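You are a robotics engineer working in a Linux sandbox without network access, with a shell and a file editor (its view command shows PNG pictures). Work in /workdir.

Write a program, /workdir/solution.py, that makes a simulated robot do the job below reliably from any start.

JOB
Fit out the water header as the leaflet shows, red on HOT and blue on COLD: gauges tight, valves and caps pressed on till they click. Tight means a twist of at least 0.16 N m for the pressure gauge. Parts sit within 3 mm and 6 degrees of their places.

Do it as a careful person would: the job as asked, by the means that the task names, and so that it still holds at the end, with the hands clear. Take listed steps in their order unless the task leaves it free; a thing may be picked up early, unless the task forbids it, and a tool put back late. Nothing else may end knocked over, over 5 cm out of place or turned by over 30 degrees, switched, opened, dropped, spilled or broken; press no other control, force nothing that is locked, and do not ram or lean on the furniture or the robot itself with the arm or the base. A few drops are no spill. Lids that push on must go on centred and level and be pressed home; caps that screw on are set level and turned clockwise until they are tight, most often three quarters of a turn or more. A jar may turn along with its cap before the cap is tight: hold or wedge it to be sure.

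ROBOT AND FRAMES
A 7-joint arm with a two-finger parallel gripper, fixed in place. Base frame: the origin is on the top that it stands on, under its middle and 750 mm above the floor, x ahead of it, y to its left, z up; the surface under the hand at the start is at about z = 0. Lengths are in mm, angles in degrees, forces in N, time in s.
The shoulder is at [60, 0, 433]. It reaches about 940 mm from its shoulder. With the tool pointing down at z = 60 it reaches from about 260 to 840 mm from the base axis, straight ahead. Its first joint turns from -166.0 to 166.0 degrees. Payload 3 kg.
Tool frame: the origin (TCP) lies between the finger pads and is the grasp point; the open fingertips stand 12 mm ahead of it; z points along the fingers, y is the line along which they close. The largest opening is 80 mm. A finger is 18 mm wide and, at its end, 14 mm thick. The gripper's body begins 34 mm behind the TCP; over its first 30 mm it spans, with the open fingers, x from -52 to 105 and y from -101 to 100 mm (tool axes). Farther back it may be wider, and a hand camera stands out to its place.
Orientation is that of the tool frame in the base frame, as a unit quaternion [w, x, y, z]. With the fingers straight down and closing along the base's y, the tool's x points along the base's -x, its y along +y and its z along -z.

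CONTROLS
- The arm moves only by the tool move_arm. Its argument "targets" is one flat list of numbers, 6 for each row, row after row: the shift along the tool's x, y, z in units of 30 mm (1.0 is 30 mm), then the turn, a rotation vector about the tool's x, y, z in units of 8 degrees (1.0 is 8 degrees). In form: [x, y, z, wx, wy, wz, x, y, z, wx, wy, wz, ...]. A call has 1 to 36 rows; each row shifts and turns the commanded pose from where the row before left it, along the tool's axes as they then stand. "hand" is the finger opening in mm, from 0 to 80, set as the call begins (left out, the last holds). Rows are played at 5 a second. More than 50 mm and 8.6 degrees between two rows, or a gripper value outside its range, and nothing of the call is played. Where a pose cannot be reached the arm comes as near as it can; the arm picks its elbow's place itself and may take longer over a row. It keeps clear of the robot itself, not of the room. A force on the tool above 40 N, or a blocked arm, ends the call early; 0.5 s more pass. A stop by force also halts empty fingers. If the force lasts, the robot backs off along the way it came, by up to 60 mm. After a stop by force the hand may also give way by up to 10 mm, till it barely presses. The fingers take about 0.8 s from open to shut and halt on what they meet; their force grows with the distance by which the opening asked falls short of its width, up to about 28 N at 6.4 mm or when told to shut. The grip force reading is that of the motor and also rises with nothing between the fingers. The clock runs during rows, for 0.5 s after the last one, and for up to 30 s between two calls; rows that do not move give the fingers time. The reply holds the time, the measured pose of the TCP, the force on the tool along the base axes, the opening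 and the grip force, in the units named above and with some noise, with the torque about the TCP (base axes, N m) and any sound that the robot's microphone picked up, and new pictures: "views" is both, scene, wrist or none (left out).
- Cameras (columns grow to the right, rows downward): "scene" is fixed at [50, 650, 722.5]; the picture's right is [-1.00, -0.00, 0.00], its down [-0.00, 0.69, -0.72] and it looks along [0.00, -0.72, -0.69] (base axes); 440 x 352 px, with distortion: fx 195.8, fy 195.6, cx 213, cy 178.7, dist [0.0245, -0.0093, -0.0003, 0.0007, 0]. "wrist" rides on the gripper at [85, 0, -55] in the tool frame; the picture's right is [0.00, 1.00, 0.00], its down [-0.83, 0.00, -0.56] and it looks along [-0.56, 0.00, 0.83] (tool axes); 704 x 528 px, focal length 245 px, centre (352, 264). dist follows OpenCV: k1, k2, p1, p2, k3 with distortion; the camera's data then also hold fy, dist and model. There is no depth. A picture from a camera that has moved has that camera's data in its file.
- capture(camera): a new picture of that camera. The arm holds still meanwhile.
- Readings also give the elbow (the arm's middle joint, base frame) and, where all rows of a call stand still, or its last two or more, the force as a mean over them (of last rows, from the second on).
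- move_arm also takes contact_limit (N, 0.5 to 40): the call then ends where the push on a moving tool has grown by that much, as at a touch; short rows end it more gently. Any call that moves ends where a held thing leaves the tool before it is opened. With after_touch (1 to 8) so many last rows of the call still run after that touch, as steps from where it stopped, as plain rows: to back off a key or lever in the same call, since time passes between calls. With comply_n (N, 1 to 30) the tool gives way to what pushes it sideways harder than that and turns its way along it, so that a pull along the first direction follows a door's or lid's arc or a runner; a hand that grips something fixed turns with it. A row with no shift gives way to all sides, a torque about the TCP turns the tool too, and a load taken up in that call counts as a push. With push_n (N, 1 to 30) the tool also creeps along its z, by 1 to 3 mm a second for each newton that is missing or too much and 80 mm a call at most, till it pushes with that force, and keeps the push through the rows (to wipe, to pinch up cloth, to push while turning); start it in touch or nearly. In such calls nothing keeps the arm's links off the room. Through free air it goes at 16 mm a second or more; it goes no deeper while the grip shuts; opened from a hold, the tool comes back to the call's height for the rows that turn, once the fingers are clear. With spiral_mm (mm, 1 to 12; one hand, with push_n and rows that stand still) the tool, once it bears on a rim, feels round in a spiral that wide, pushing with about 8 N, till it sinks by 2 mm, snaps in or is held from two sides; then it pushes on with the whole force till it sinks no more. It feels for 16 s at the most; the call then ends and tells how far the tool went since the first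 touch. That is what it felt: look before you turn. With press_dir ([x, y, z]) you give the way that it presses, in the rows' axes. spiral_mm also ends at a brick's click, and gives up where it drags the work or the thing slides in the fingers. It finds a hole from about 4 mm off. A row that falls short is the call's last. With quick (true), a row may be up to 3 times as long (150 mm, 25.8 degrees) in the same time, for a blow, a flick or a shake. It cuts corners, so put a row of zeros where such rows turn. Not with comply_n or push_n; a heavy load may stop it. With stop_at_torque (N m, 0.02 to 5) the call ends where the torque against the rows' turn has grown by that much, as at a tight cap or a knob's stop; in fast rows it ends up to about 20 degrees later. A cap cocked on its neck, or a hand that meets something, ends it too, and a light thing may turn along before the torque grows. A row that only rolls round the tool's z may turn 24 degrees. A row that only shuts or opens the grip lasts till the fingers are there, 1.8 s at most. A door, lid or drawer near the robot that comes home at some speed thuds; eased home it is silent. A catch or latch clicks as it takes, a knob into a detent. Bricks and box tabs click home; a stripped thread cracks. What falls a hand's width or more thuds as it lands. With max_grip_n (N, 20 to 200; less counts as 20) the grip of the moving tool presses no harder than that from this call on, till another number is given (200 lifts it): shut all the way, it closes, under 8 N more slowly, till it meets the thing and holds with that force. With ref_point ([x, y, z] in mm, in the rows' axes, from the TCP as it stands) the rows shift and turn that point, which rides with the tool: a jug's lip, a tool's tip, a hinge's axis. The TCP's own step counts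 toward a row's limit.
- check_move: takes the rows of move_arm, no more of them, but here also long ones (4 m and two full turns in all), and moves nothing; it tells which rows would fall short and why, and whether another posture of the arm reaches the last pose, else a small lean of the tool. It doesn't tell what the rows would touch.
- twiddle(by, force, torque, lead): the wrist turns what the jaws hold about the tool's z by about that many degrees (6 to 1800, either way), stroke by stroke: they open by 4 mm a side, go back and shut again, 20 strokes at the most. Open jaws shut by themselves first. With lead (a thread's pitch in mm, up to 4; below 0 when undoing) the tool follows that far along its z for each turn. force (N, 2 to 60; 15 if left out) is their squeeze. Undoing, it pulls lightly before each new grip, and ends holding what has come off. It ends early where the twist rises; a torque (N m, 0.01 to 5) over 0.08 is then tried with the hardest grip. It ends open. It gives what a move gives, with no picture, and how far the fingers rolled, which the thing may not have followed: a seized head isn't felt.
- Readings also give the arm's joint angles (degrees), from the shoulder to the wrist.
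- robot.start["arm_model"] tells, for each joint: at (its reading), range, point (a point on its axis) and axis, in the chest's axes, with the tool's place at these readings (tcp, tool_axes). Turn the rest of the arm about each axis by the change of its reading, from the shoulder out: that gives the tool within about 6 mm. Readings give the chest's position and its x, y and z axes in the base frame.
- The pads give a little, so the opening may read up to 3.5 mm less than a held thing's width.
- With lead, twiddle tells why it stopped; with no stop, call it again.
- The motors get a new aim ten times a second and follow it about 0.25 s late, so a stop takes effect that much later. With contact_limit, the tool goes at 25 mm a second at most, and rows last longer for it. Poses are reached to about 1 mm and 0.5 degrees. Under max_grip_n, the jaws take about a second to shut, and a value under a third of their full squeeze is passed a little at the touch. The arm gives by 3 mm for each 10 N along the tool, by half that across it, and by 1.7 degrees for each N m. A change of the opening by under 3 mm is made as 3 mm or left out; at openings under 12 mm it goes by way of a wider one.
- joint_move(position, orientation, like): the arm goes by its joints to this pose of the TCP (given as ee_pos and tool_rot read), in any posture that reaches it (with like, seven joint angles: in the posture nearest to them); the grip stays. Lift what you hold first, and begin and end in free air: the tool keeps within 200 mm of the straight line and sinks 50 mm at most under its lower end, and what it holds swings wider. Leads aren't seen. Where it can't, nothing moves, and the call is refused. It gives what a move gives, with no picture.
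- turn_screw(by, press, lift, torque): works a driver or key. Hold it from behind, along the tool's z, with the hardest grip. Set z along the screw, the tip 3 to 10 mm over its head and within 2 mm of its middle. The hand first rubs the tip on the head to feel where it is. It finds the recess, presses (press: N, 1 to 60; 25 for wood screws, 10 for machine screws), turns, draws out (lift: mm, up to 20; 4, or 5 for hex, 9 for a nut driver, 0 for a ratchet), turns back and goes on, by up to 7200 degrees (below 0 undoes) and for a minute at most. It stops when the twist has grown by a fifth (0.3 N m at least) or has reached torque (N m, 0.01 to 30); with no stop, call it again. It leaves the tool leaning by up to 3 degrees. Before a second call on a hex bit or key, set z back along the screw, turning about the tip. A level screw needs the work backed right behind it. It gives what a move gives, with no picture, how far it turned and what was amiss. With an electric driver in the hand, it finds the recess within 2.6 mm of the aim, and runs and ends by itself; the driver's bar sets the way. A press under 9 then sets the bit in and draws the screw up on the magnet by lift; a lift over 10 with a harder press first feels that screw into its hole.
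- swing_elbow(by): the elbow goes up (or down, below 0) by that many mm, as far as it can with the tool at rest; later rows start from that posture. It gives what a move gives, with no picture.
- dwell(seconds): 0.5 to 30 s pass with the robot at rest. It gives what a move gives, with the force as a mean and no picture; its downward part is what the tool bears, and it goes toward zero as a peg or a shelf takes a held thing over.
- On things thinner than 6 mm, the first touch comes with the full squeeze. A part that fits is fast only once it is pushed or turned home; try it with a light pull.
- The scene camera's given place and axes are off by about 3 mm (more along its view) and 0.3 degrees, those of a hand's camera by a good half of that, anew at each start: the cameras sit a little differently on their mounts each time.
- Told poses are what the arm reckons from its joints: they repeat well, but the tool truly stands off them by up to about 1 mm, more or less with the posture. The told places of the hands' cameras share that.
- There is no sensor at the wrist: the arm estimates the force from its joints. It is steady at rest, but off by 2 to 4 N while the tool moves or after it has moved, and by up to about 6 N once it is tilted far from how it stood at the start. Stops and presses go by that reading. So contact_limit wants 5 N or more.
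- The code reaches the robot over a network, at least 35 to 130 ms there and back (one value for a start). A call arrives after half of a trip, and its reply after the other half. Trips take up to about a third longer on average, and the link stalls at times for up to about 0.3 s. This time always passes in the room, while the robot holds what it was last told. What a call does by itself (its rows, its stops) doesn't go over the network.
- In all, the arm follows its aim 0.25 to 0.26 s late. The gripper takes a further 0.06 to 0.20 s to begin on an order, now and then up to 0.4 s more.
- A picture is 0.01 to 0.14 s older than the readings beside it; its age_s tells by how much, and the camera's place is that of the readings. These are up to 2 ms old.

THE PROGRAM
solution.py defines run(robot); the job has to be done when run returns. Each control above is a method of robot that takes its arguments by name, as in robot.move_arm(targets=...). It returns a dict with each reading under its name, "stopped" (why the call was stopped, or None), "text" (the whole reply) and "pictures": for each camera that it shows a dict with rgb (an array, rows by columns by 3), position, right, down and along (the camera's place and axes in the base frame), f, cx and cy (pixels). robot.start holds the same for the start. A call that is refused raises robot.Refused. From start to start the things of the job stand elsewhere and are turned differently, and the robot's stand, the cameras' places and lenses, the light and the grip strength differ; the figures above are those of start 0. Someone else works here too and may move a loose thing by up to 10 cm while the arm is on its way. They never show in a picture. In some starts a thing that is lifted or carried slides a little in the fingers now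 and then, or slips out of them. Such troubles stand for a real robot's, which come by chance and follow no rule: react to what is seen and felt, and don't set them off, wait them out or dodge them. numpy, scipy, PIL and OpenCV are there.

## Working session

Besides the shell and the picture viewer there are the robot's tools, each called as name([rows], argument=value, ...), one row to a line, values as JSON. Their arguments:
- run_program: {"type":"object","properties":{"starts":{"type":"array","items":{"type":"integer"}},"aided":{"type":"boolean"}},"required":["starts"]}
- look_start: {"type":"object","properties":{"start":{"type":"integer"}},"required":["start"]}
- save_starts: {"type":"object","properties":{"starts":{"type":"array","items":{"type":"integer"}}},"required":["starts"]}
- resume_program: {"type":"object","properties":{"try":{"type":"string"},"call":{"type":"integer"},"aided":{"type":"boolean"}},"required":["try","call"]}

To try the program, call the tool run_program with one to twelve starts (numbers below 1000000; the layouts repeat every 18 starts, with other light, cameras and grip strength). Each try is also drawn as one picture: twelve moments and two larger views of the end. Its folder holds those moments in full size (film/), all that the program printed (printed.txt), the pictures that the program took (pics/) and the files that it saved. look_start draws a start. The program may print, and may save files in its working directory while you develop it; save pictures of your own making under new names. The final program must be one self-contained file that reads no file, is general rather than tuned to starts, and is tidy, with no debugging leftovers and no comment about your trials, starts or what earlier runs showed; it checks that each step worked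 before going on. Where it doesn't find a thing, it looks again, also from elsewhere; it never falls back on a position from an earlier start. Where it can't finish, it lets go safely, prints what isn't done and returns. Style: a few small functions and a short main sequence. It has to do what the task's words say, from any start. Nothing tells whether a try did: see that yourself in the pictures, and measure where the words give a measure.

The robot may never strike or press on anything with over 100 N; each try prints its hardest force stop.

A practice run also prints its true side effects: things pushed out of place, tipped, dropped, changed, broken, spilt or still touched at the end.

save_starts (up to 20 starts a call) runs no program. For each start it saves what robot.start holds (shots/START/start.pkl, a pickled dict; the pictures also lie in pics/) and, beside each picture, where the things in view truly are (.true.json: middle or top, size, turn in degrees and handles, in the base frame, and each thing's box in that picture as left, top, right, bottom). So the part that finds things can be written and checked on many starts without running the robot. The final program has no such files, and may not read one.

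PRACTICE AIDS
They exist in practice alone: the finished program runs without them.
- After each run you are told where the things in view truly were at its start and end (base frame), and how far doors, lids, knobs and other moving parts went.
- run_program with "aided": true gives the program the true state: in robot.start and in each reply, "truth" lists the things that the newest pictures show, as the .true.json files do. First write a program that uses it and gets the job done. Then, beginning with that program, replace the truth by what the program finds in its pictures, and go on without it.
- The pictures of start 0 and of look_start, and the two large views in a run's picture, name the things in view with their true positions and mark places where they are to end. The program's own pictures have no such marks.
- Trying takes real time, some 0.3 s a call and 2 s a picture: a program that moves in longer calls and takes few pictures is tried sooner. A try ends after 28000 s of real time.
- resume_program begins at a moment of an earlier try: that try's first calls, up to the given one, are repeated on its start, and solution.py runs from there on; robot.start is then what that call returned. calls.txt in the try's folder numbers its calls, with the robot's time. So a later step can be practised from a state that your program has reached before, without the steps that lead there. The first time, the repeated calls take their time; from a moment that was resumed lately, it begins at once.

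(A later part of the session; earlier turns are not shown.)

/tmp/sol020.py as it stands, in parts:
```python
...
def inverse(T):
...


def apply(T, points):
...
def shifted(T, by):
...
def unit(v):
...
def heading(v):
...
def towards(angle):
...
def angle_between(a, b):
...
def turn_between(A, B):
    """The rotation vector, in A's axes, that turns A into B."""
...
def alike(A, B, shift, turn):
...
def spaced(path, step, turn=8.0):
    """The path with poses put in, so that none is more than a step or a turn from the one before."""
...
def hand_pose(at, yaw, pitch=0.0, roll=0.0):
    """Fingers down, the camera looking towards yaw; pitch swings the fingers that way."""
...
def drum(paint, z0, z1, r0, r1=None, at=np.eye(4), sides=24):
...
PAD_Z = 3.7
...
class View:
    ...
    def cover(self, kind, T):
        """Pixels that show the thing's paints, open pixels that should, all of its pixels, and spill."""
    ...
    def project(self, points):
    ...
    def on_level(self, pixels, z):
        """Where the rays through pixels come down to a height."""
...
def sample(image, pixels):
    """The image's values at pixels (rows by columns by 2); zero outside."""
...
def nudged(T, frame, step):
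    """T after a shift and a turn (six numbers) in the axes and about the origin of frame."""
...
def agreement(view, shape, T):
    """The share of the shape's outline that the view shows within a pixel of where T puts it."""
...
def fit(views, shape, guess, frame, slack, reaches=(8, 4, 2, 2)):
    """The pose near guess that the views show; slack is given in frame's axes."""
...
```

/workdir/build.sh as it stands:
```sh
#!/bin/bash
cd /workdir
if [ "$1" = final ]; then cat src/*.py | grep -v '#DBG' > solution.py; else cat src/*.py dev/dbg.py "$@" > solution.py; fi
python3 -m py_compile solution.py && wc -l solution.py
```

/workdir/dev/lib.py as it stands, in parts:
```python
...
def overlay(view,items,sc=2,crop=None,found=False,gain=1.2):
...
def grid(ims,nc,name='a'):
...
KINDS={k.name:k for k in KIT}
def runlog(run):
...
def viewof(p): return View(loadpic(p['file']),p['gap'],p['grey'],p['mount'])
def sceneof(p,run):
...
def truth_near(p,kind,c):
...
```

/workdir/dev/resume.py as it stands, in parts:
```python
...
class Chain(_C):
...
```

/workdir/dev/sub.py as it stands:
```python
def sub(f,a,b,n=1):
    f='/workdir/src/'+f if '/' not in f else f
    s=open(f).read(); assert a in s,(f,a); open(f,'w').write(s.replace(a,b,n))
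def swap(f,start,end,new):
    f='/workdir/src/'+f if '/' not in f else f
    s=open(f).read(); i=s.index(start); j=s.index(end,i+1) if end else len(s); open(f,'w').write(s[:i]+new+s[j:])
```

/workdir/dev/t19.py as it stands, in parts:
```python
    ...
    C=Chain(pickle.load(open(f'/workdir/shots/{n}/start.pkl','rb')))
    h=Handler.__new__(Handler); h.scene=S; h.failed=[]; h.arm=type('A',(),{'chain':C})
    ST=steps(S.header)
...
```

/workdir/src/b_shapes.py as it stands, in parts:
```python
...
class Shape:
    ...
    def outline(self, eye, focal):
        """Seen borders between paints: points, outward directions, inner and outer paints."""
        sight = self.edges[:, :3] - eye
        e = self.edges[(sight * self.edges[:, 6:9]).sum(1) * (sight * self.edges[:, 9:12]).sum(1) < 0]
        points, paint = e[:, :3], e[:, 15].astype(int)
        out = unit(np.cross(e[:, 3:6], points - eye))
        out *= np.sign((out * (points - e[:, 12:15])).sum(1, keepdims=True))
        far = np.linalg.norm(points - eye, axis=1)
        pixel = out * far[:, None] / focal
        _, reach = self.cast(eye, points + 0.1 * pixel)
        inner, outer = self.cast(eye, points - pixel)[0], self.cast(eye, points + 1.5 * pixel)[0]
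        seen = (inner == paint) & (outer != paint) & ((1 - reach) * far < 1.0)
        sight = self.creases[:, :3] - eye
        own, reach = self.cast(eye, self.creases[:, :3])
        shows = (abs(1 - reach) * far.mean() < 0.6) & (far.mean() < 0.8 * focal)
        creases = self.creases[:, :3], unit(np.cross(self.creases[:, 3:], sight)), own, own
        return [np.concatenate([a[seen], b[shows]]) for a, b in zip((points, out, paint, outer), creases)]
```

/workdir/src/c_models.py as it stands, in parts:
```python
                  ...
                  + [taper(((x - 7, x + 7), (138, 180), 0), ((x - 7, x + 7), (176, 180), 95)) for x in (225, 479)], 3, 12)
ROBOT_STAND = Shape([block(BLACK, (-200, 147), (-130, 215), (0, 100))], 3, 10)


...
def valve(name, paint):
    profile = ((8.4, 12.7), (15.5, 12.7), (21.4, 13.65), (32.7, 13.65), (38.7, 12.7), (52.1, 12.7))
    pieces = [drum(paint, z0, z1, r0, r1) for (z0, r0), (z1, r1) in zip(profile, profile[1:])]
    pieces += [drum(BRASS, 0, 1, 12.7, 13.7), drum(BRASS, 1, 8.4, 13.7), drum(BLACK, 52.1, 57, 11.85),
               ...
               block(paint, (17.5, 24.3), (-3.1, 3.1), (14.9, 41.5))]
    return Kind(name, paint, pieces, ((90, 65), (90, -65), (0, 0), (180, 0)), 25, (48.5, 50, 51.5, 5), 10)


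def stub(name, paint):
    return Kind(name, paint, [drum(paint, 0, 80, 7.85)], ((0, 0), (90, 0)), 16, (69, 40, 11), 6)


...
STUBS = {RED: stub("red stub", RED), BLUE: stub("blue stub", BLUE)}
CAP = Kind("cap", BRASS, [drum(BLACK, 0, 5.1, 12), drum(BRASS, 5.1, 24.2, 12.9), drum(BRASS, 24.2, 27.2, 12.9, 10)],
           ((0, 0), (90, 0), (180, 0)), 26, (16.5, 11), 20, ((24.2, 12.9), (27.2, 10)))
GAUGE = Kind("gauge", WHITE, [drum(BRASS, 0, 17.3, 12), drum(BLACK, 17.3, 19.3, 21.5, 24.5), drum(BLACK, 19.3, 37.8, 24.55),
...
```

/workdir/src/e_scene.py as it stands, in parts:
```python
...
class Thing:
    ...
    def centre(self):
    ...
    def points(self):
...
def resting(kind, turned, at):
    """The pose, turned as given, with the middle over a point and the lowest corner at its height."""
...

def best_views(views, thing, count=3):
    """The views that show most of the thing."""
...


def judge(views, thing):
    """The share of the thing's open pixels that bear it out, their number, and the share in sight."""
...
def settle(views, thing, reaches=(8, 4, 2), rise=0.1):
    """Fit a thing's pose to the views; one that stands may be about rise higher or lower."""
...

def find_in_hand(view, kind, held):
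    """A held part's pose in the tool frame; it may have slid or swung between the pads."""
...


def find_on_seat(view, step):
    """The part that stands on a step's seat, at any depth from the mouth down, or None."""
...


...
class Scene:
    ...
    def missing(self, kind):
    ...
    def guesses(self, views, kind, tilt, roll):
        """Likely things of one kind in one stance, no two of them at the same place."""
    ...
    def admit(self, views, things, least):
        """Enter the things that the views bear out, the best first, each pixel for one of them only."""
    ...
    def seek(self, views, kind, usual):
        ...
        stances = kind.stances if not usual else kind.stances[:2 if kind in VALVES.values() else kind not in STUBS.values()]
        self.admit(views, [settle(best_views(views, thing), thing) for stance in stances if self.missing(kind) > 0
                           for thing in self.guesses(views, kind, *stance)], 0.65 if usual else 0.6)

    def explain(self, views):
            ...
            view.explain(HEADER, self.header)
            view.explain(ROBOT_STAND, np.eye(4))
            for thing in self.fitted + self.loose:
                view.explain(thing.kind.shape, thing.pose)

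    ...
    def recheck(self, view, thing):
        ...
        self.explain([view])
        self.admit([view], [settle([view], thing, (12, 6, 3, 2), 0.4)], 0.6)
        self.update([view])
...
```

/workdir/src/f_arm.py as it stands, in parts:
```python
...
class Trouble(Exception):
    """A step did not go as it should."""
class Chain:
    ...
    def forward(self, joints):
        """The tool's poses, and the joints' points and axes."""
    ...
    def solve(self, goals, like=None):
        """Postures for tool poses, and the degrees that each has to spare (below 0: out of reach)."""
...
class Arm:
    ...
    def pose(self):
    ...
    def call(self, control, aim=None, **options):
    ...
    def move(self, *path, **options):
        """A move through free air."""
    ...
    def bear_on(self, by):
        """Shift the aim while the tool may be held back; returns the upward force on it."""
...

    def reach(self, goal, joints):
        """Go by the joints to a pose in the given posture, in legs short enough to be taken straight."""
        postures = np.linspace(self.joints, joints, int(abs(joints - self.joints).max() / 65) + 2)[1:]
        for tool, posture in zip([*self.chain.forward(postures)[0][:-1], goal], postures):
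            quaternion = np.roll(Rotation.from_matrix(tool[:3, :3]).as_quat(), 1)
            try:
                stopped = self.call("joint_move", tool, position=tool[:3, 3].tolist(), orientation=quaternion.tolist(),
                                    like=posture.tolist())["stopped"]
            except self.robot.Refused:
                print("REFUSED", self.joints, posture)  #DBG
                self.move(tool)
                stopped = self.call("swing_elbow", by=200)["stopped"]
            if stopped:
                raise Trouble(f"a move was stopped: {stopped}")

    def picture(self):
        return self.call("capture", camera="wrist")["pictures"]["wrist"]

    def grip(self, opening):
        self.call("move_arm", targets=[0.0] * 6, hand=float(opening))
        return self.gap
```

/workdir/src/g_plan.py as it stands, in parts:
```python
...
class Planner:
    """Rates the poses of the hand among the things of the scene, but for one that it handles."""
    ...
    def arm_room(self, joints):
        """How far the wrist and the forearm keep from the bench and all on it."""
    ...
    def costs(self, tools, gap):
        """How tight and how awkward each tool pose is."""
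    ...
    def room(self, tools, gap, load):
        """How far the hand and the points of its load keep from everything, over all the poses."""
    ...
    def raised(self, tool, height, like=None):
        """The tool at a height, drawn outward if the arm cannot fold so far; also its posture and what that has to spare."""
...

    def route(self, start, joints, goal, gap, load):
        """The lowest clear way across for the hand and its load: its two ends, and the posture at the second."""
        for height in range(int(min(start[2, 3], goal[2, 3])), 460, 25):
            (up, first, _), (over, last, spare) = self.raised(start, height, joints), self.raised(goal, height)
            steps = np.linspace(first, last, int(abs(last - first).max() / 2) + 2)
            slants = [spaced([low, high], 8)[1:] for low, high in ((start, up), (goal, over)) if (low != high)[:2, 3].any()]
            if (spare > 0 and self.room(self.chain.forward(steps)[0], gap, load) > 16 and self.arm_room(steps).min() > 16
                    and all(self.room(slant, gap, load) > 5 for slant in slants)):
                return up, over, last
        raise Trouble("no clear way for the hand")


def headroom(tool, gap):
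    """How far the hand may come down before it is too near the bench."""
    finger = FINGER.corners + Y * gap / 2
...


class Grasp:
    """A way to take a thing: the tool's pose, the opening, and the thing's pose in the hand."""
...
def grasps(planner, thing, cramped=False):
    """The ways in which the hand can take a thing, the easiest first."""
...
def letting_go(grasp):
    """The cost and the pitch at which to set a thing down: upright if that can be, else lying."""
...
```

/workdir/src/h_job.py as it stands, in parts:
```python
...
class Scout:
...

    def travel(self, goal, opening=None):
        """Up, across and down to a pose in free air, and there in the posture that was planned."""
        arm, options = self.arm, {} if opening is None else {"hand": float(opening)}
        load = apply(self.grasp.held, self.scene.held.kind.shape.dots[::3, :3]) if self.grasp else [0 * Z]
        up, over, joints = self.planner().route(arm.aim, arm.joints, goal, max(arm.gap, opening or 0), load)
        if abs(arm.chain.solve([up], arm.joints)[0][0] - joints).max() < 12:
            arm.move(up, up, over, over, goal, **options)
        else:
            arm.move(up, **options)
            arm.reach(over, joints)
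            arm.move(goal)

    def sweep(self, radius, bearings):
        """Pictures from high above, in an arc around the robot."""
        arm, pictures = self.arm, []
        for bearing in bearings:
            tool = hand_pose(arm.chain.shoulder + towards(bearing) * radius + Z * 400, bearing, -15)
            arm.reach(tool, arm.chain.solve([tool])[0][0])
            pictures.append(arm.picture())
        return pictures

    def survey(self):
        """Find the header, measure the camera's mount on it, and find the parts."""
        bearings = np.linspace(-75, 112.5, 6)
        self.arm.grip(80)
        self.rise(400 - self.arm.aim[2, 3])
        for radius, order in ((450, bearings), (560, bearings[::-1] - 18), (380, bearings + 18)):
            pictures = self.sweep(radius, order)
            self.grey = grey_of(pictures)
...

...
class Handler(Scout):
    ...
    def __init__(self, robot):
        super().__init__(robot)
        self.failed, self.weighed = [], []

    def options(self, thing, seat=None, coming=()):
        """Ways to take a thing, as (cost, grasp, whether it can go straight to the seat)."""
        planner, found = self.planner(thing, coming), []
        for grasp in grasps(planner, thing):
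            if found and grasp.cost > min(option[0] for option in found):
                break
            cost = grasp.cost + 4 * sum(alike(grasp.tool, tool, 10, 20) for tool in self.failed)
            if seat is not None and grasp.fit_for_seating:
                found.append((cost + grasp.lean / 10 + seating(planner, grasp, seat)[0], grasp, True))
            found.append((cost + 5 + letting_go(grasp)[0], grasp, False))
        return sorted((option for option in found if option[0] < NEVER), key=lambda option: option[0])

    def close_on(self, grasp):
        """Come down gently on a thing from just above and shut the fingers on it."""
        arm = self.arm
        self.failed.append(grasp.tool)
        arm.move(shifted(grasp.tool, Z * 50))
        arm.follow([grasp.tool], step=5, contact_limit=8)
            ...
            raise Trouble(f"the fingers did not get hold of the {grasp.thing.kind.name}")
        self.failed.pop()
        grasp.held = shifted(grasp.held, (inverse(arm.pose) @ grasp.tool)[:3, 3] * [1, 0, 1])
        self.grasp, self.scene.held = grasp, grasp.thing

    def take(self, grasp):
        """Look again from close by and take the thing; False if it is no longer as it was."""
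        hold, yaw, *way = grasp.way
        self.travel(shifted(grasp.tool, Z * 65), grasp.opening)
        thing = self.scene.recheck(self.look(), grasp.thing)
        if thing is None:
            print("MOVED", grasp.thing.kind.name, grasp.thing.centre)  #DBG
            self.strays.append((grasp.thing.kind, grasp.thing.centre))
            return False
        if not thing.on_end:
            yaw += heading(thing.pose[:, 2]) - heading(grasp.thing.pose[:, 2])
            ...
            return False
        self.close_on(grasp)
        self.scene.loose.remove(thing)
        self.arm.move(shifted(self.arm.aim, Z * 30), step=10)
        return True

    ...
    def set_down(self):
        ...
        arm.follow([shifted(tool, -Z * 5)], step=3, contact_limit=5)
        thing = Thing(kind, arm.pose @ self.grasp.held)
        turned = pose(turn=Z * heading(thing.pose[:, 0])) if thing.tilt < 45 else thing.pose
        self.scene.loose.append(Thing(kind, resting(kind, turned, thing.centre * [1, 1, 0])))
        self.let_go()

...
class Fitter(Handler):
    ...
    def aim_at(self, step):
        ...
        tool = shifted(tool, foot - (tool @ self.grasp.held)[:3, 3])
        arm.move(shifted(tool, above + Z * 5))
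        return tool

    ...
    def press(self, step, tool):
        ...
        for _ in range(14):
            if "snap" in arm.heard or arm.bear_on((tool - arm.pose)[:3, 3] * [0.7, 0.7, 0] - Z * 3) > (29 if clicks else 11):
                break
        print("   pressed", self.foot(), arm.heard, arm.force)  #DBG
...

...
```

```bash
cd /workdir && python3 - <<'E'
exec(open('/workdir/dev/sub.py').read())
sub('c_models.py','''(0, 100))], 3, 10)
''','''(0, 100)), drum(WHITE, 100, 330, 75, at=pose(X * 60), sides=16),
                     drum(WHITE, 100, 700, 28, at=pose((-150, 180, 0)), sides=12)], 3, 10)
''')
sub('e_scene.py','''            view.explain(ROBOT_STAND, np.eye(4))
''','''            view.explain(ROBOT_STAND, np.eye(4))
''')
swap('f_arm.py','    def reach(self','    def picture','''    def reach(self, goal, joints):
        """Go by the joints to a pose in the given posture, in legs short enough to be taken straight."""
        postures = np.linspace(self.joints, joints, int(abs(joints - self.joints).max() / 65) + 2)[1:]
        for tool, posture in zip([*self.chain.forward(postures)[0][:-1], goal], postures):
            quaternion = np.roll(Rotation.from_matrix(tool[:3, :3]).as_quat(), 1)
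            try:
                stopped = self.call("joint_move", tool, position=tool[:3, 3].tolist(), orientation=quaternion.tolist(),
                                    like=posture.tolist())["stopped"]
            except self.robot.Refused as refusal:
                raise Trouble(f"a move was refused: {refusal}") from None
            if stopped:
                raise Trouble(f"a move was stopped: {stopped}")

    def lift(self, goal):
        """Straight up; by the joints where the arm is folded so far that its elbow would swing out."""
        path = spaced([self.aim, goal], 60)[1:]
        postures = self.chain.solve(path, self.joints)[0]
        if postures[:, 3].max() < 150 or alike(self.aim, goal, 20, 5):
            self.move(goal)
        else:
            for tool, posture in zip(path, postures):
                self.reach(tool, posture)

''')
swap('h_job.py','    def travel(self','    def survey','''    def travel(self, goal, opening=None):
        """Up, across and down to a pose in free air, and there in the posture that was planned."""
        arm, planner, gap = self.arm, self.planner(), max(self.arm.gap, opening or 0)
        load = apply(self.grasp.held, self.scene.held.kind.shape.dots[::3, :3]) if self.grasp else [0 * Z]
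        for _ in range(3):
            up, over, joints = planner.route(arm.aim, arm.joints, goal, gap, load)
            if alike(up, arm.aim, 1, 1):
                break
            arm.lift(up)
        if opening and abs(opening - arm.gap) > 3:
            arm.grip(opening)
        if abs(joints - arm.joints).max() > 12:
            arm.reach(over, joints)
            arm.move(goal)
        else:
            arm.move(over, over, goal)

    def sweep(self, radius, bearings):
        """Pictures from high above, in an arc around the robot."""
        arm, pictures = self.arm, []
        for bearing in bearings:
            tool = hand_pose(arm.chain.shoulder + towards(bearing) * radius + Z * 400, bearing, -15)
            with contextlib.suppress(Trouble):
                arm.reach(tool, arm.chain.solve([tool])[0][0])
            pictures.append(arm.picture())
        return pictures

''')
swap('g_plan.py','    def route(self','def headroom','''    def route(self, start, joints, goal, gap, load):
        """The lowest clear way across for the hand and its load: its two ends, and the posture at the second."""
        for height in range(int(min(start[2, 3], goal[2, 3])), 460, 25):
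            up, first, _ = self.raised(start, height, joints) if height > start[2, 3] else (start, joints, 0)
            over, last, spare = self.raised(goal, height)
            steps = np.linspace(first, last, int(abs(last - first).max() / 2) + 2)
            slants = [spaced([low, high], 8)[1:] for low, high in ((start, up), (goal, over)) if (low != high)[:2, 3].any()]
            if (spare > 0 and self.room(self.chain.forward(steps)[0], gap, load) > 16 and self.arm_room(steps).min() > 6
                    and all(self.room(slant, gap, load) > 5 for slant in slants)):
                return up, over, last
        raise Trouble("no clear way for the hand")


''')
E
cat > dev/t38.py <<'E'
exec(open('/workdir/dev/lib.py').read())
import builtins
def print(*a,**k): pass
prof={}
for run in ('022_start1','022_start5','020_start8'):
  P=runlog(run); last=None
  for i,p in enumerate(P,1):
    if not p['held']: last=None; continue
    if last: continue
    last=i; v=viewof(p); kind=KINDS[p['held'][0]]; key=kind.name.split()[-1]
    if key=='gauge': continue
    T=v.tool@find_in_hand(v,kind,p['held'][1]); eye=apply(inverse(T),v.camera[:3,3]); zs=np.arange(0,kind.length,.25)
    r={'cap':12.9,'stub':7.85,'valve':13}[key]
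    pts=np.array([[towards(heading(eye)+a)*r+Z*z for z in zs] for a in (-25,-10,0,10,25)])
    L=np.log(sample(v.rgb,v.project(apply(T,pts))).mean(2)+.02).mean(0)
    prof.setdefault(key,[]).append(L-cv2.GaussianBlur(L[None],(0,0),8)[0])
for k,L in prof.items():
    m=np.median(L,0); builtins.print(k,len(L),[(i/4,round(float(m[i]),2)) for i in range(1,len(m)-1) if m[i]<min(m[i-1],m[i+1]) and m[i]<-.025])
E
OMP_NUM_THREADS=1 python3 dev/t38.py; python3 dev/t31.py 022_start12 '(69,73,76,80,84,35,23,51)' '(202,100,502,480)' 1.3 4 > /dev/null
```

```text
cap 26 [(4.5, -0.21), (22.5, -0.04), (23.5, -0.06)]
valve 47 [(8.5, -0.21), (18.25, -0.05), (38.75, -0.14), (52.75, -0.12), (53.75, -0.19)]
stub 19 [(22.5, -0.27)]
```

View /workdir/view/a.png

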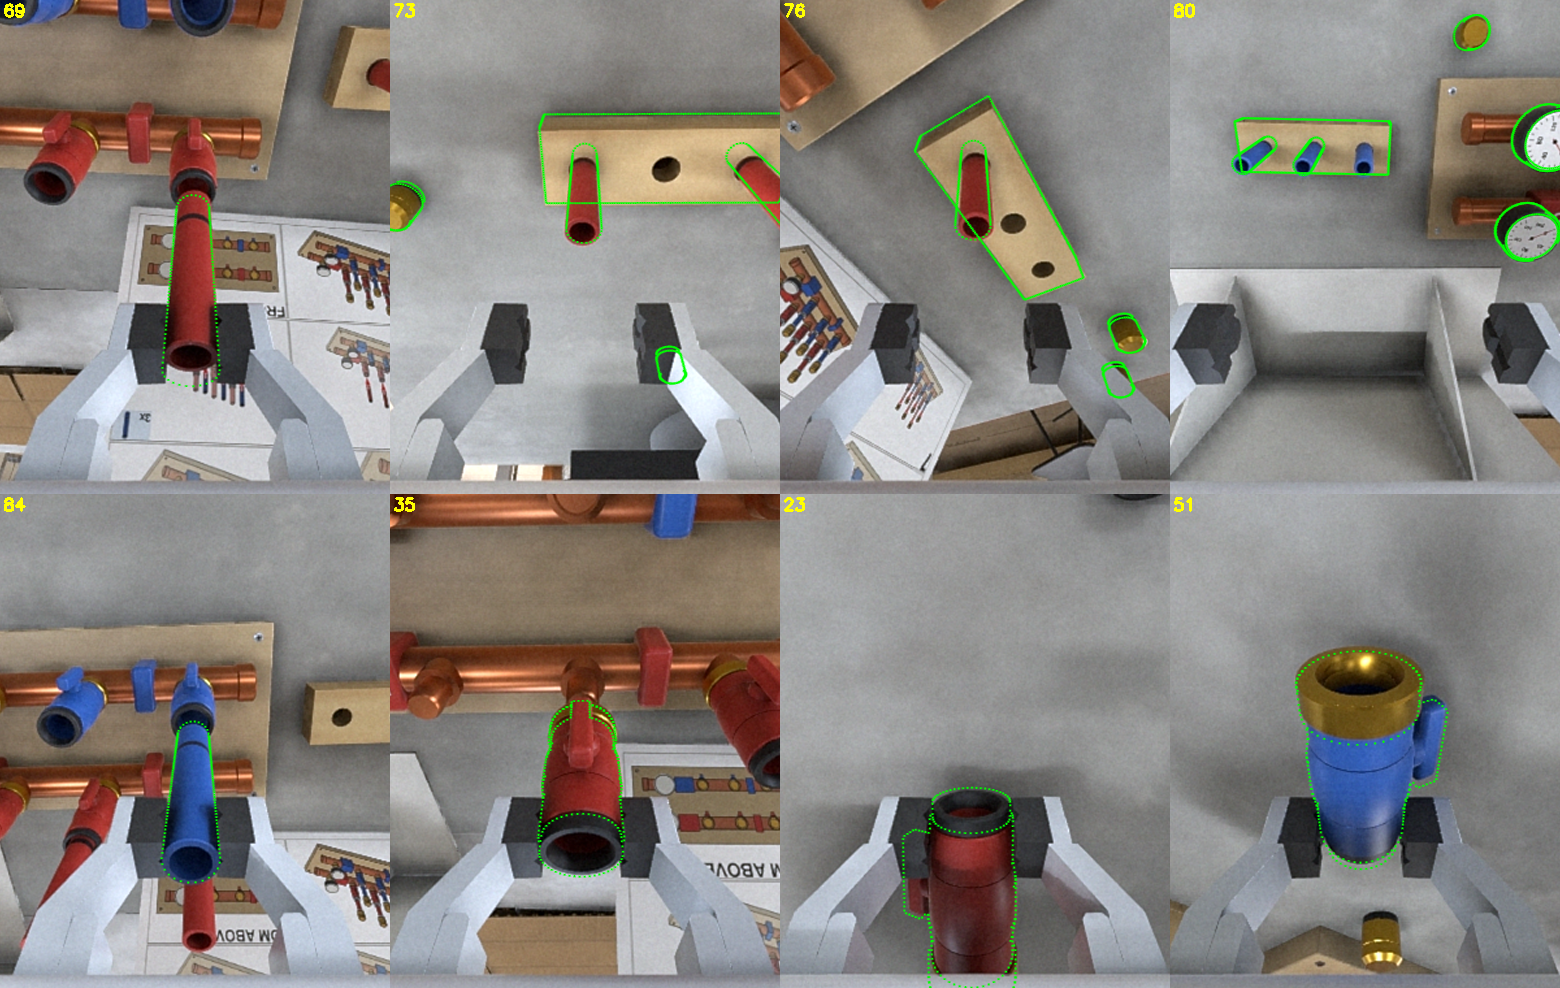

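```bash
cd /workdir && cat > dev/t39.py <<'E'
exec(open('/workdir/dev/lib.py').read())
import builtins
def print(*a,**k): pass
def prof(v,T,pts): return np.linalg.norm(np.gradient(sample(v.rgb,v.project(apply(T,pts))),axis=1),axis=2).mean(0)
def peaks(xs,m): return [(round(float(xs[i]),2),round(float(m[i]/m.max()),2)) for i in range(1,len(m)-1) if m[i]>max(m[i-1],m[i+1]) and m[i]>.3*m.max()]
R={}; rs=np.arange(3,14,.1)
for run in ('022_start1','022_start5','020_start8'):
  P=runlog(run); last=None
  for i,p in enumerate(P,1):
    if not p['held']: last=None; continue
    if last: continue
    last=i; v=viewof(p); kind=KINDS[p['held'][0]]; key=kind.name.split()[-1]
    if key=='gauge': continue
    T=v.tool@find_in_hand(v,kind,p['held'][1]); eye=apply(inverse(T),v.camera[:3,3])
    z=kind.length if eye[2]>kind.length+20 else 0 if eye[2]<-20 else None
    if z is not None: R.setdefault((key,z),[]).append(prof(v,T,np.array([[towards(heading(eye)+a)*r+Z*z for r in rs] for a in (80,90,100,260,270,280)])))
    if key=='stub':
        zs=np.arange(14,30,.1); R.setdefault('ring',[]).append(prof(v,T,np.array([[towards(heading(eye)+a)*7.85+Z*z for z in zs] for a in (-20,0,20)])))
for k,L in R.items(): builtins.print(k,len(L),peaks(rs if k!='ring' else zs,np.mean(L,0)))
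P=runlog('022_start12')
for i in (151,152,153):
    p=P[i-1]; v=viewof(p); S=sceneof(p,'022_start12')
    T=v.tool@find_in_hand(v,CAP,p['held'][1]) if p['held'] else min((t for t in S.loose if t.kind is CAP),key=lambda t:np.linalg.norm(t.centre-v.tool[:3,3])).pose
    eye=apply(inverse(T),v.camera[:3,3]); zs=np.arange(1,26,.1)
    builtins.print(i,peaks(zs,prof(v,T,np.array([[towards(heading(eye)+a)*12.9+Z*z for z in zs] for a in (-20,-10,0,10,20)]))))
E
OMP_NUM_THREADS=1 python3 dev/t39.py
```

```text
('cap', np.float64(27.2)) 26 [(10.0, 1.0), (12.2, 0.86)]
('valve', np.float64(57.0)) 24 [(9.8, 0.72), (11.7, 1.0)]
('valve', 0) 2 [(9.6, 1.0), (13.4, 0.94)]
('stub', np.float64(80.0)) 19 [(5.7, 1.0), (7.9, 0.66)]
ring 19 [(20.5, 0.98), (21.0, 0.92), (22.7, 0.5), (24.2, 1.0)]
151 [(1.9, 0.96), (2.1, 1.0), (2.7, 0.64), (12.3, 0.43), (12.5, 0.38), (17.5, 0.44), (17.8, 0.73), (18.1, 0.52), (21.7, 0.85)]
152 [(2.0, 0.67), (5.5, 1.0), (5.8, 0.96), (17.3, 0.47), (18.2, 0.43), (24.0, 0.7)]
153 [(1.7, 0.5), (5.6, 1.0), (17.4, 0.47), (17.9, 0.41), (18.3, 0.42), (24.1, 0.74)]
```

```bash
cd /workdir && python3 - <<'E'
exec(open('/workdir/dev/sub.py').read())
sub('c_models.py','25, (48.5, 50, 51.5, 5), 10)','25, (48.5, 50, 51.5, 5), 10,\n                ((0, 9.6), (57, 9.8)))')
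sub('c_models.py','16, (69, 40, 11), 6)','16, (69, 40, 11), 6,\n                ((0, 5.7), (20.7, 7.85), (24.2, 7.85), (80, 5.7)))')
sub('c_models.py','((24.2, 12.9), (27.2, 10)))','((0, 9.8), (17.6, 12.9), (24.2, 12.9), (27.2, 10)))')
sub('c_models.py','(40, 0)','(57, 0)')
sub('b_shapes.py','far.mean() < 0.8 * focal','far.mean() < 0.9 * focal')
E
cat > dev/t40.py <<'E'
# agreement statistics at rechecks and in the hand
exec(open('/workdir/dev/lib.py').read())
import builtins,collections
def print(*a,**k): pass
A=collections.defaultdict(list)
for run in sys.argv[1:]:
  P=runlog(run); last=None
  for i,p in enumerate(P,1):
    if i>165: break
    if p['held']:
        if last==i-1: last=i; continue
        last=i; v=viewof(p); kind=KINDS[p['held'][0]]; pads=v.tool@pose(Z*PAD_Z)
        T=fit([v],kind.shape,v.tool@p['held'][1],pads,(1,.3,.5,.3,1,3),(10,5,3,2))
        A['hand '+kind.name.split()[-1]].append((round(agreement(v,kind.shape,T),2),run[-2:]+':'+str(i)))
        q=P[i-2]; v=viewof(q); S=sceneof(q,run); t=min((t for t in S.loose if t.kind is kind),key=lambda t:np.linalg.norm(t.centre-v.tool[:3,3]+65*Z))
        t=settle([v],t,(12,6,3,2),.4)
        A['bench '+kind.name.split()[-1]].append((round(agreement(v,kind.shape,t.pose),2),run[-2:]+':'+str(i-1)))
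for k in sorted(A):
    a=sorted(A[k]); builtins.print(k,len(a),'median',a[len(a)//2][0],' '.join(f'{x}@{y}' for x,y in a[:9]))
E
OMP_NUM_THREADS=1 python3 dev/t40.py 022_start1 022_start5 022_start12 020_start8 022_start2
python3 - <<'E'
exec(open('/workdir/dev/lib.py').read())
run='022_start12'; P=runlog(run); p=P[150]; S=sceneof(p,run); C=Chain(pickle.load(open('shots/12/start.pkl','rb')))
t=[t for t in S.loose if t.kind is CAP][0]; print(t.centre,t.tilt,heading(t.pose[:,2]))
pl=Planner(C,S,t)
for g in grasps(pl,t)[:14]: print(np.round(g.way),round(g.cost,1),letting_go(g),g.held[:3,3])
for yaw in (0,180):
  for pitch in (-45,-30,30,45):
    g=Grasp(t,16.5,heading(t.pose[:,2])+yaw,pitch); print(yaw,pitch,g.cost,g.tool[2,3],pl.costs([g.tool],44),letting_go(g))
E
```

```text
bench cap 53 median 0.68 0.2@12:100 0.38@12:111 0.41@12:104 0.43@12:151 0.51@t5:94 0.52@t1:84 0.54@t1:87 0.56@t5:91 0.58@t5:97
bench gauge 12 median 0.78 0.58@t5:21 0.64@t5:23 0.65@t5:18 0.68@t1:14 0.72@t8:20 0.77@12:12 0.78@t2:12 0.79@t8:23 0.84@12:18
bench stub 25 median 0.72 0.67@t5:66 0.68@t1:60 0.69@t5:80 0.7@12:68 0.7@t5:63 0.7@t8:76 0.7@t8:82 0.71@12:76 0.71@12:89
bench valve 66 median 0.78 0.49@t1:44 0.57@t1:46 0.57@t5:47 0.57@t8:31 0.59@t8:38 0.6@t5:28 0.61@12:46 0.61@t1:29 0.62@12:34
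hand cap 53 median 0.64 0.11@12:101 0.19@12:105 0.34@12:152 0.45@t5:98 0.48@t5:17 0.54@t1:13 0.55@t5:13 0.56@12:130 0.56@t5:89
hand gauge 12 median 0.75 0.48@t5:22 0.66@t5:24 0.71@t5:19 0.73@t2:13 0.75@12:13 0.75@12:19 0.75@t1:15 0.76@t1:18 0.79@t8:24
hand stub 25 median 0.82 0.57@12:69 0.71@t1:61 0.75@t1:64 0.75@t5:70 0.77@t5:64 0.78@t1:58 0.78@t8:15 0.79@12:87 0.8@12:74
hand valve 66 median 0.69 0.47@12:60 0.47@t8:28 0.47@t8:35 0.49@12:47 0.49@t8:54 0.5@t5:57 0.55@t5:48 0.56@t5:29 0.57@t5:43
[336.46 346.72  15.32] 105.67649958854616 -60.30166878327066
[ 16. 120.   0.   0.   0.  18.] 0.0 (np.float64(8.135299917709233), 0) [-15.89   0.     1.74]
[ 11. 120.   0.   0.   0.  18.] 0.3 (np.float64(8.135299917709233), 0) [-10.59   0.     3.23]
[ 16. 120. -15.   0.   0.  18.] 1.0 (np.float64(8.135299917709233), -15) [-14.84  -0.    -2.3 ]
[ 16. 120.  15.   0.   0.  18.] 1.0 (np.float64(8.135299917709233), 15) [-15.85   0.     5.92]
[ 11. 120. -15.   0.   0.  18.] 1.3 (np.float64(8.135299917709233), -15) [-10.11   0.     0.5 ]
[ 11. 120.  15.   0.   0.  18.] 1.3 (np.float64(8.135299917709233), 15) [-10.35   0.     5.98]
[ 16. 120. -30.   0.   0.  18.] 2.0 (np.float64(8.13529991770923), -30) [-12.78   0.    -5.94]
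[ 11. 120. -30.   0.   0.  18.] 2.3 (np.float64(8.13529991770923), -30) [-8.94  0.   -2.  ]
[ 16. -60. -30.   0.   0.  18.] 2.7 (np.float64(8.13529991770923), -30) [14.74  0.    9.95]
[ 16. -60. -15.   0.   0.  18.] 3.0 (np.float64(8.135299917709233), -15) [15.85  0.    5.92]
[ 16. -60. -45.   0.   0.  18.] 3.0 (np.float64(8.135299917709233), -45) [12.62  0.   13.55]
[ 16. 120. -45.   0.   0.  18.] 3.0 (np.float64(8.13529991770923), -45) [-9.85  0.   -8.92]
[ 11. -60. -30.   0.   0.  18.] 3.1 (np.float64(8.13529991770923), -30) [9.41 0.   8.59]
[ 11. 120.  30.   0.   0.  18.] 3.1 (np.float64(8.135299917709233), 30) [-9.41  0.    8.59]
0 -45 3.0 19.650546018335127 [0.] (np.float64(8.135299917709233), -45)
0 -30 2.0 20.238544921947323 [0.71] (np.float64(8.13529991770923), -30)
0 30 2.0 20.238544921947323 [11.55] (np.float64(8.135299917709233), 30)
0 45 inf 41.153178246051624 [8.] (np.float64(8.13529991770923), 45)
180 -45 3.0 19.650546018335127 [0.] (np.float64(8.13529991770923), -45)
180 -30 2.0 20.238544921947323 [0.] (np.float64(8.13529991770923), -30)
180 30 2.0 20.238544921947323 [3.02] (np.float64(8.135299917709233), 30)
180 45 inf 41.153178246051624 [2.51] (np.float64(3.1352999177092298), -45)
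```

```bash
cd /workdir && python3 - <<'E'
exec(open('/workdir/dev/sub.py').read())
swap('e_scene.py','def find_in_hand','def find_on_seat','''def climb(score, start, steps):
    """A local maximum of score, by ever smaller steps along each of the directions given."""
    best = score(start), start
    for scale in (1, 1, 0.5, 0.5, 0.25):
        for step in steps:
            best = max(best, *((score(s), s) for s in (best[1] + scale * step, best[1] - scale * step)), key=lambda b: b[0])
    return best[1]


def find_in_hand(view, kind, held):
    """A held part's pose in the tool frame; it may have slid or swung between the pads."""
    shape, pads, before = kind.shape, view.tool @ pose(Z * PAD_Z), view.tool @ held

    def slid(by):
        return nudged(before, pads, (by[0], 0, by[1], 0, by[2], 0))

    def score(by):
        return view.cover(kind, slid(by)) @ (1, -0.5, 0, 0)

    def merit(T):
        return agreement(view, shape, T) + judge([view], Thing(kind, T))[0]

    best = kept = fit([view], shape, before, pads, (1, 0.3, 0.5, 0.3, 1, 3), (10, 5, 3, 2))
    if agreement(view, shape, kept) < 0.8:
        ways = np.array([[2.5, 0, 0], [0, 3, 0], [0, 0, 6], [-2, 3, 0], [1, 0, -5], [1, 0, 5]])
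        starts = [before] + [slid(climb(score, np.array([0, 3.0, swing]), ways)) for swing in range(-36, 37, 18)]
        fits = [fit([view], shape, T, pads, (4, 0.3, 4, 0.3, 6, 4), (10, 5, 3, 2, 2)) for T in starts]
        best = max([kept, *fits], key=lambda T: merit(T) + 0.07 * (T is kept))
    print("   held" if best is kept else "   SLID", kind.name, (inverse(pads) @ best @ inverse(before) @ pads)[:3, 3], turn_between(pads, best @ inverse(before) @ pads), round(merit(kept), 2), round(merit(best), 2))  #DBG
    return inverse(view.tool) @ best


''')
E
cat > dev/t33.py <<'E'
exec(open('/workdir/dev/lib.py').read())
import builtins,time,collections
pr=builtins.print; LAST=[0]
def print(*a,**k): LAST[0]=a[-2:]
rng=np.random.default_rng(0); stat=collections.defaultdict(lambda:np.zeros(4)); t0=time.time()
for run in sys.argv[1:]:
  P=runlog(run); last=None
  for i,p in enumerate(P,1):
    if not p['held'] or i>100: last=None; continue
    if last: continue
    last=i; v=viewof(p); kind=KINDS[p['held'][0]]; held=p['held'][1]; pads=pose(Z*PAD_Z)
    t=truth_near(p,kind,v.tool[:3,3])
    if kind is CAP and t and abs(t['tilt']-Thing(kind,v.tool@held).tilt)>5 and np.linalg.norm(t['centre']-v.tool[:3,3])<30: continue
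    h0=find_in_hand(v,kind,held)
    def err(a,b):
        d=inverse(pads)@a@inverse(b)@pads; return np.linalg.norm(d[:3,3]),angle_between(a[:3,2],b[:3,2]),d[:3,3]
    e=err(h0,held); key=kind.name.split()[-1]; stat[key][0]+=1
    if e[0]>2.5 or e[1]>2.5: pr('FALSE?',run,i,kind.name,e[2].round(1),round(e[1],1),np.round(p['held'][2][:3]),np.round(LAST[0],2)); stat[key][1]+=1; h0=held
    for k in range(1):
        s=rng.uniform(-1,1,3)*[4,5,20]-[0,3,0]; h=nudged(h0,pads,(s[0],0,s[1],0,s[2],0))
        e=err(find_in_hand(v,kind,h),h0); stat[key][2]+=1
        if e[0]>2.5 or e[1]>3: pr('MISS',run,i,kind.name,s.round(),'->',e[2].round(1),round(e[1],1),np.round(p['held'][2][:3]),np.round(LAST[0],2)); stat[key][3]+=1
pr(dict(stat),time.time()-t0)
E
export OMP_NUM_THREADS=1; python3 dev/t33.py 022_start1 022_start12 > /tmp/a.txt & python3 dev/t33.py 022_start5 020_start8 > /tmp/b.txt; wait; cat /tmp/a.txt /tmp/b.txt
```

```text
MISS 022_start1 13 cap [  1.  -5. -18.] -> [-5.1  0.   1.4] 18.0 [ 16.   8. -30.] [1.16 1.39]
MISS 022_start1 58 red stub [-1. -6. -2.] -> [-7.  -0.1 -0.4] 9.0 [ 69. 425. -15.] [1.09 1.35]
MISS 022_start1 64 red stub [ -1.  -6. -16.] -> [ 2.7 -0.1 -1.2] 2.9 [ 69. 395. -30.] [0.87 1.39]
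MISS 022_start1 67 blue stub [ 1. -5.  7.] -> [2.5 0.  5.4] 5.2 [ 69. 496.   0.] [1.32 1.57]
MISS 022_start1 73 blue stub [-3. -2. 17.] -> [3.1 0.  4.6] 5.4 [ 69. 451.   0.] [1.21 1.54]
FALSE? 022_start12 23 red valve [-1.9 -0.1  0.3] 2.9 [ 48. 330. -30.] [1.49 1.49]
MISS 022_start12 23 red valve [  3.  -3. -11.] -> [-2.7 -0.2  0.9] 2.9 [ 48. 330. -30.] [0.95 1.53]
FALSE? 022_start12 69 red stub [2.3 0.2 3. ] 2.3 [ 69. 360.   0.] [1.35 1.58]
MISS 022_start12 69 red stub [ -4.  -4. -17.] -> [1.6 0.1 3.2] 0.4 [ 69. 360.   0.] [0.89 1.66]
MISS 022_start12 74 red stub [ 1. -5.  8.] -> [-9.9 -0.2  4.6] 16.0 [ 69. 180.   0.] [1.1  1.48]
MISS 022_start12 77 red stub [ 4. -7. 15.] -> [ 2.3  0.  -1.1] 1.2 [ 69. 420.   0.] [0.84 1.59]
MISS 022_start12 84 blue stub [-4. -4. -3.] -> [ 3.4  0.  -1.3] 4.0 [ 69. 224. -15.] [1.25 1.37]
{'cap': array([9., 0., 9., 1.]), 'gauge': array([5., 0., 5., 0.]), 'valve': array([32.,  1., 32.,  1.]), 'stub': array([12.,  1., 12.,  8.])} 43.948930740356445
MISS 022_start5 13 cap [  1.  -5. -18.] -> [-4.4 -0.2  5. ] 10.8 [16. 44. 15.] [0.79 1.42]
MISS 022_start5 43 red valve [-1. -2. -7.] -> [ 2.   0.1 -1.9] 2.2 [ 48. 304.   0.] [1.41 1.41]
MISS 022_start5 81 blue stub [ 4. -3. 10.] -> [0.8 0.1 0.5] 6.8 [ 69. 129.   0.] [1.11 1.48]
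MISS 020_start8 13 cap [-3.  2. 16.] -> [-4.1  0.1  5.1] 9.1 [ 16. 176.  15.] [1.16 1.45]
MISS 020_start8 83 blue stub [ 4.  1. 10.] -> [ 2.6  0.  -0.5] 6.4 [69. 90.  0.] [1.14 1.34]
MISS 020_start8 100 cap [ 0. -7. 19.] -> [ 7.3 -0.2 -3.2] 24.4 [ 16. 330. -15.] [0.74 1.29]
{'cap': array([15.,  0., 15.,  3.]), 'gauge': array([5., 0., 5., 0.]), 'valve': array([32.,  0., 32.,  1.]), 'stub': array([13.,  0., 13.,  2.])} 47.75993227958679
```

```bash
cd /workdir && python3 - <<'E'
exec(open('/workdir/dev/sub.py').read())
swap('e_scene.py','def find_in_hand','def find_on_seat','''def likeness(view, thing):
    """How well a close view bears a thing out, by its edges and by its paints."""
    return agreement(view, thing.kind.shape, thing.pose) + judge([view], thing)[0]


def find_in_hand(view, kind, held):
    """A held part's pose in the tool frame; it may have slid down or swung between the pads."""
    shape, pads, before = kind.shape, view.tool @ pose(Z * PAD_Z), view.tool @ held

    def slid(by):
        return nudged(before, pads, (by[0], 0, by[1], 0, by[2], 0))

    def score(by):
        return view.cover(kind, slid(by)) @ (1, -0.5, 0, 0)

    def merit(T):
        return likeness(view, Thing(kind, T)) - 0.04 * (T is not kept) - 0.04 * (angle_between(T[:3, 2], before[:3, 2]) > 2)

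    best = kept = fit([view], shape, before, pads, (1, 0.3, 0.5, 0.3, 1, 3), (10, 5, 3, 2))
    if agreement(view, shape, kept) < 0.8:
        ways = np.array([[2.5, 0, 0], [0, 3, 0], [0, 0, 6], [-2, 3, 0], [1, 0, -5], [1, 0, 5]])
        starts = [before] + [slid(climb(score, np.array([0, 3.0, swing]), ways)) for swing in range(-36, 37, 18)]
        fits = [fit([view], shape, T, pads, (4, 0.3, 4, 0.3, 6, 4), (10, 5, 3, 2, 2)) for T in starts]
        fits += [fit([view], shape, shifted(before, -Z * sunk), pads, (0.7, 0.3, 1.5, 0.3, 0.7, 3), (10, 5, 3, 2))
                 for sunk in (3, 6, 9, 12)]
        best = max([kept, *fits], key=merit)
    print("   held" if best is kept else "   SLID", kind.name, (inverse(pads) @ best @ inverse(before) @ pads)[:3, 3], turn_between(pads, best @ inverse(before) @ pads), round(merit(kept), 2), round(merit(best), 2))  #DBG
    return inverse(view.tool) @ best


def rivals(view, thing):
    """A thing in each of its stances, placed so that the view would show it where it shows this one."""
    kind, floor = thing.kind, Z * max(0, thing.points[:, 2].min())
    for tilt, roll in kind.stances:
        for yaw in range(0, 360, 20) if tilt % 180 else [0]:
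            rival = Thing(kind, resting(kind, pose(turn=Z * yaw) @ pose(turn=Y * tilt) @ pose(turn=Z * roll), floor))
            yield Thing(kind, shifted(rival.pose, view.on_level(view.project(thing.centre), rival.centre[2]) - rival.centre))


def closer_look(view, thing):
    """The thing as a close view shows it; it may lie otherwise than it seemed to from afar."""
    reaches = (12, 6, 3, 2)
    found = [settle([view], thing, reaches, 0.4)]
    if thing.kind in STUBS.values() and not thing.on_end:
        found.append(Thing(thing.kind, found[0].pose @ pose(Z * thing.kind.length, Y * 180)))
    elif thing.kind not in STUBS.values() and agreement(view, thing.kind.shape, found[0].pose) < 0.62:
        others = sorted(rivals(view, thing), key=lambda rival: -view.cover(rival.kind, rival.pose) @ (1, -0.5, 0, 0))
        found += [settle([view], rival, reaches) for rival in others[:20 if thing.kind is CAP else 8]]
    print("   closer", round(likeness(view, found[0]), 2), round(max(likeness(view, t) for t in found), 2))  #DBG
    return max(found, key=lambda t: likeness(view, t) + 0.05 * (t is found[0]))


''')
sub('e_scene.py','[settle([view], thing, (12, 6, 3, 2), 0.4)]','[closer_look(view, thing)]')
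sub('e_scene.py','''        self.admit(views, [settle(best_views(views, thing), thing) for stance in stances if self.missing(kind) > 0
                           for thing in self.guesses(views, kind, *stance)], 0.65 if usual else 0.6)
''','''        things = [thing for stance in stances if self.missing(kind) > 0 for thing in self.guesses(views, kind, *stance)]
        things = [settle(best, thing) for thing in things if (best := best_views(views, thing))]
        self.admit(views, things, 0.65 if usual else 0.6)
''')
sub('e_scene.py','''def best_views(''','''def come_to_rest(thing):
    """A thing that was let go on the bench, in the stance that it will take."""
    kind, T = thing.kind, thing.pose
    tilt = min((tilt for tilt, _ in kind.stances), key=lambda tilt: abs(tilt - thing.tilt))
    turned = pose(turn=unit(np.cross(Z, T[:3, 2])) * (tilt - thing.tilt)) @ T
    return Thing(kind, resting(kind, turned, thing.centre * [1, 1, 0]))


def best_views(''')
sub('h_job.py','''        thing = Thing(kind, arm.pose @ self.grasp.held)
        turned = pose(turn=Z * heading(thing.pose[:, 0])) if thing.tilt < 45 else thing.pose
        self.scene.loose.append(Thing(kind, resting(kind, turned, thing.centre * [1, 1, 0])))
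''','''        self.scene.loose.append(come_to_rest(Thing(kind, arm.pose @ self.grasp.held)))
        self.weighed.append(self.scene.loose[-1])
        self.parked.append(self.scene.loose[-1].centre)
''')
sub('h_job.py','self.failed, self.weighed = [], []','self.failed, self.weighed, self.parked = [], [], []')
sub('h_job.py','''            found.append((cost + 5 + letting_go(grasp)[0], grasp, False))
''','''            down = letting_go(grasp)[0]
            found.append((cost + 5 + down + 20 * (down >= 5 and parked and thing.tilt < 110), grasp, False))
''')
sub('h_job.py','''        planner, found = self.planner(thing, coming), []
''','''        planner, found = self.planner(thing, coming), []
        parked = any(np.linalg.norm(thing.centre - spot) < 40 for spot in self.parked)
''')
sub('h_job.py','''        self.failed.append(grasp.tool)
        arm.move(shifted(grasp.tool, Z * 50))''','''        arm.move(shifted(grasp.tool, Z * 50))''')
sub('h_job.py','''        self.failed.pop()
        grasp.held''','''        grasp.held''')
sub('h_job.py','''        hold, yaw, *way = grasp.way
''','''        hold, yaw, *way = grasp.way
        self.failed.append(grasp.tool)
''')
sub('h_job.py','''        self.close_on(grasp)
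        self.scene.loose.remove(thing)
''','''        self.close_on(grasp)
        self.failed.pop()
        self.scene.loose.remove(thing)
''')
sub('h_job.py','''            self.strays.append((grasp.thing.kind, grasp.thing.centre))
''','''            self.strays.append((grasp.thing.kind, grasp.thing.centre))
            self.failed.pop()
''')
sub('h_job.py','4 * sum(alike(grasp.tool, tool, 10, 20)','6 * sum(alike(grasp.tool, tool, 10, 20)')
sub('h_job.py','arm.move(shifted(tool, above + Z * 5))','arm.move(shifted(tool, above + Z * 8))')
sub('h_job.py','''            if "snap" in arm.heard or arm.bear_on((tool - arm.pose)[:3, 3] * [0.7, 0.7, 0] - Z * 3) > (29 if clicks else 11):
''','''            by = (tool - arm.pose)[:3, 3] * [0.7, 0.7, 0] - Z * (3 if arm.force < 12 else 2)
            if "snap" in arm.heard or arm.bear_on(by) > (29 if clicks else 11):
''')
E
sed -i 's/h.failed=\[\];/h.failed=[]; h.parked=[];/' dev/t19.py
cat > dev/t41.py <<'E'
exec(open('/workdir/dev/lib.py').read())
run=sys.argv[1]; P=runlog(run); ims=[]; R=55
for i in eval(sys.argv[2]):
    p=P[i-1]; v=viewof(p); S=sceneof(p,run)
    t=min(S.loose,key=lambda t:np.linalg.norm(t.centre-v.tool[:3,3]+65*Z)); S.loose.remove(t); S.explain([v])
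    n=closer_look(v,t); tr=truth_near(p,t.kind,t.centre); print(i,t.kind.name,round(t.tilt),'->',round(n.tilt),n.centre,tr and (tr['centre'],tr['tilt']))
    c=np.clip(v.project(n.centre),R,(704-R,528-R)).astype(int)
    ims.append(cv2.resize(overlay(v,[(n.kind.shape,n.pose)],sc=130/R,crop=(c[0]-R,c[1]-R,c[0]+R,c[1]+R)),(260,260)))
grid(ims,6)
E
OMP_NUM_THREADS=1 python3 dev/t41.py 022_start12 '(97,100,104,110,111,151)'; ./build.sh
```

```text
   closer 1.56 1.56
97 cap 0 -> 0 [402.64 329.77  13.6 ] ([403.0, 330.0, 14.0], 0)
   closer 0.89 1.47
100 cap 0 -> 92 [411.95 412.96  12.88] ([412.0, 414.0, 13.0], 89)
   closer 1.26 1.69
104 cap 0 -> 90 [339.19 348.57  12.75] ([339.0, 349.0, 13.0], 90)
   closer 1.09 1.69
110 cap 45 -> 90 [348.15 346.88  12.98] ([348.0, 347.0, 13.0], 90)
   closer 1.27 1.66
111 cap 48 -> 90 [348.11 347.04  12.92] ([348.0, 347.0, 13.0], 90)
   closer 1.26 1.71
151 cap 106 -> 90 [335.96 351.27  12.85] ([336.0, 351.0, 13.0], 90)
1633 solution.py
```

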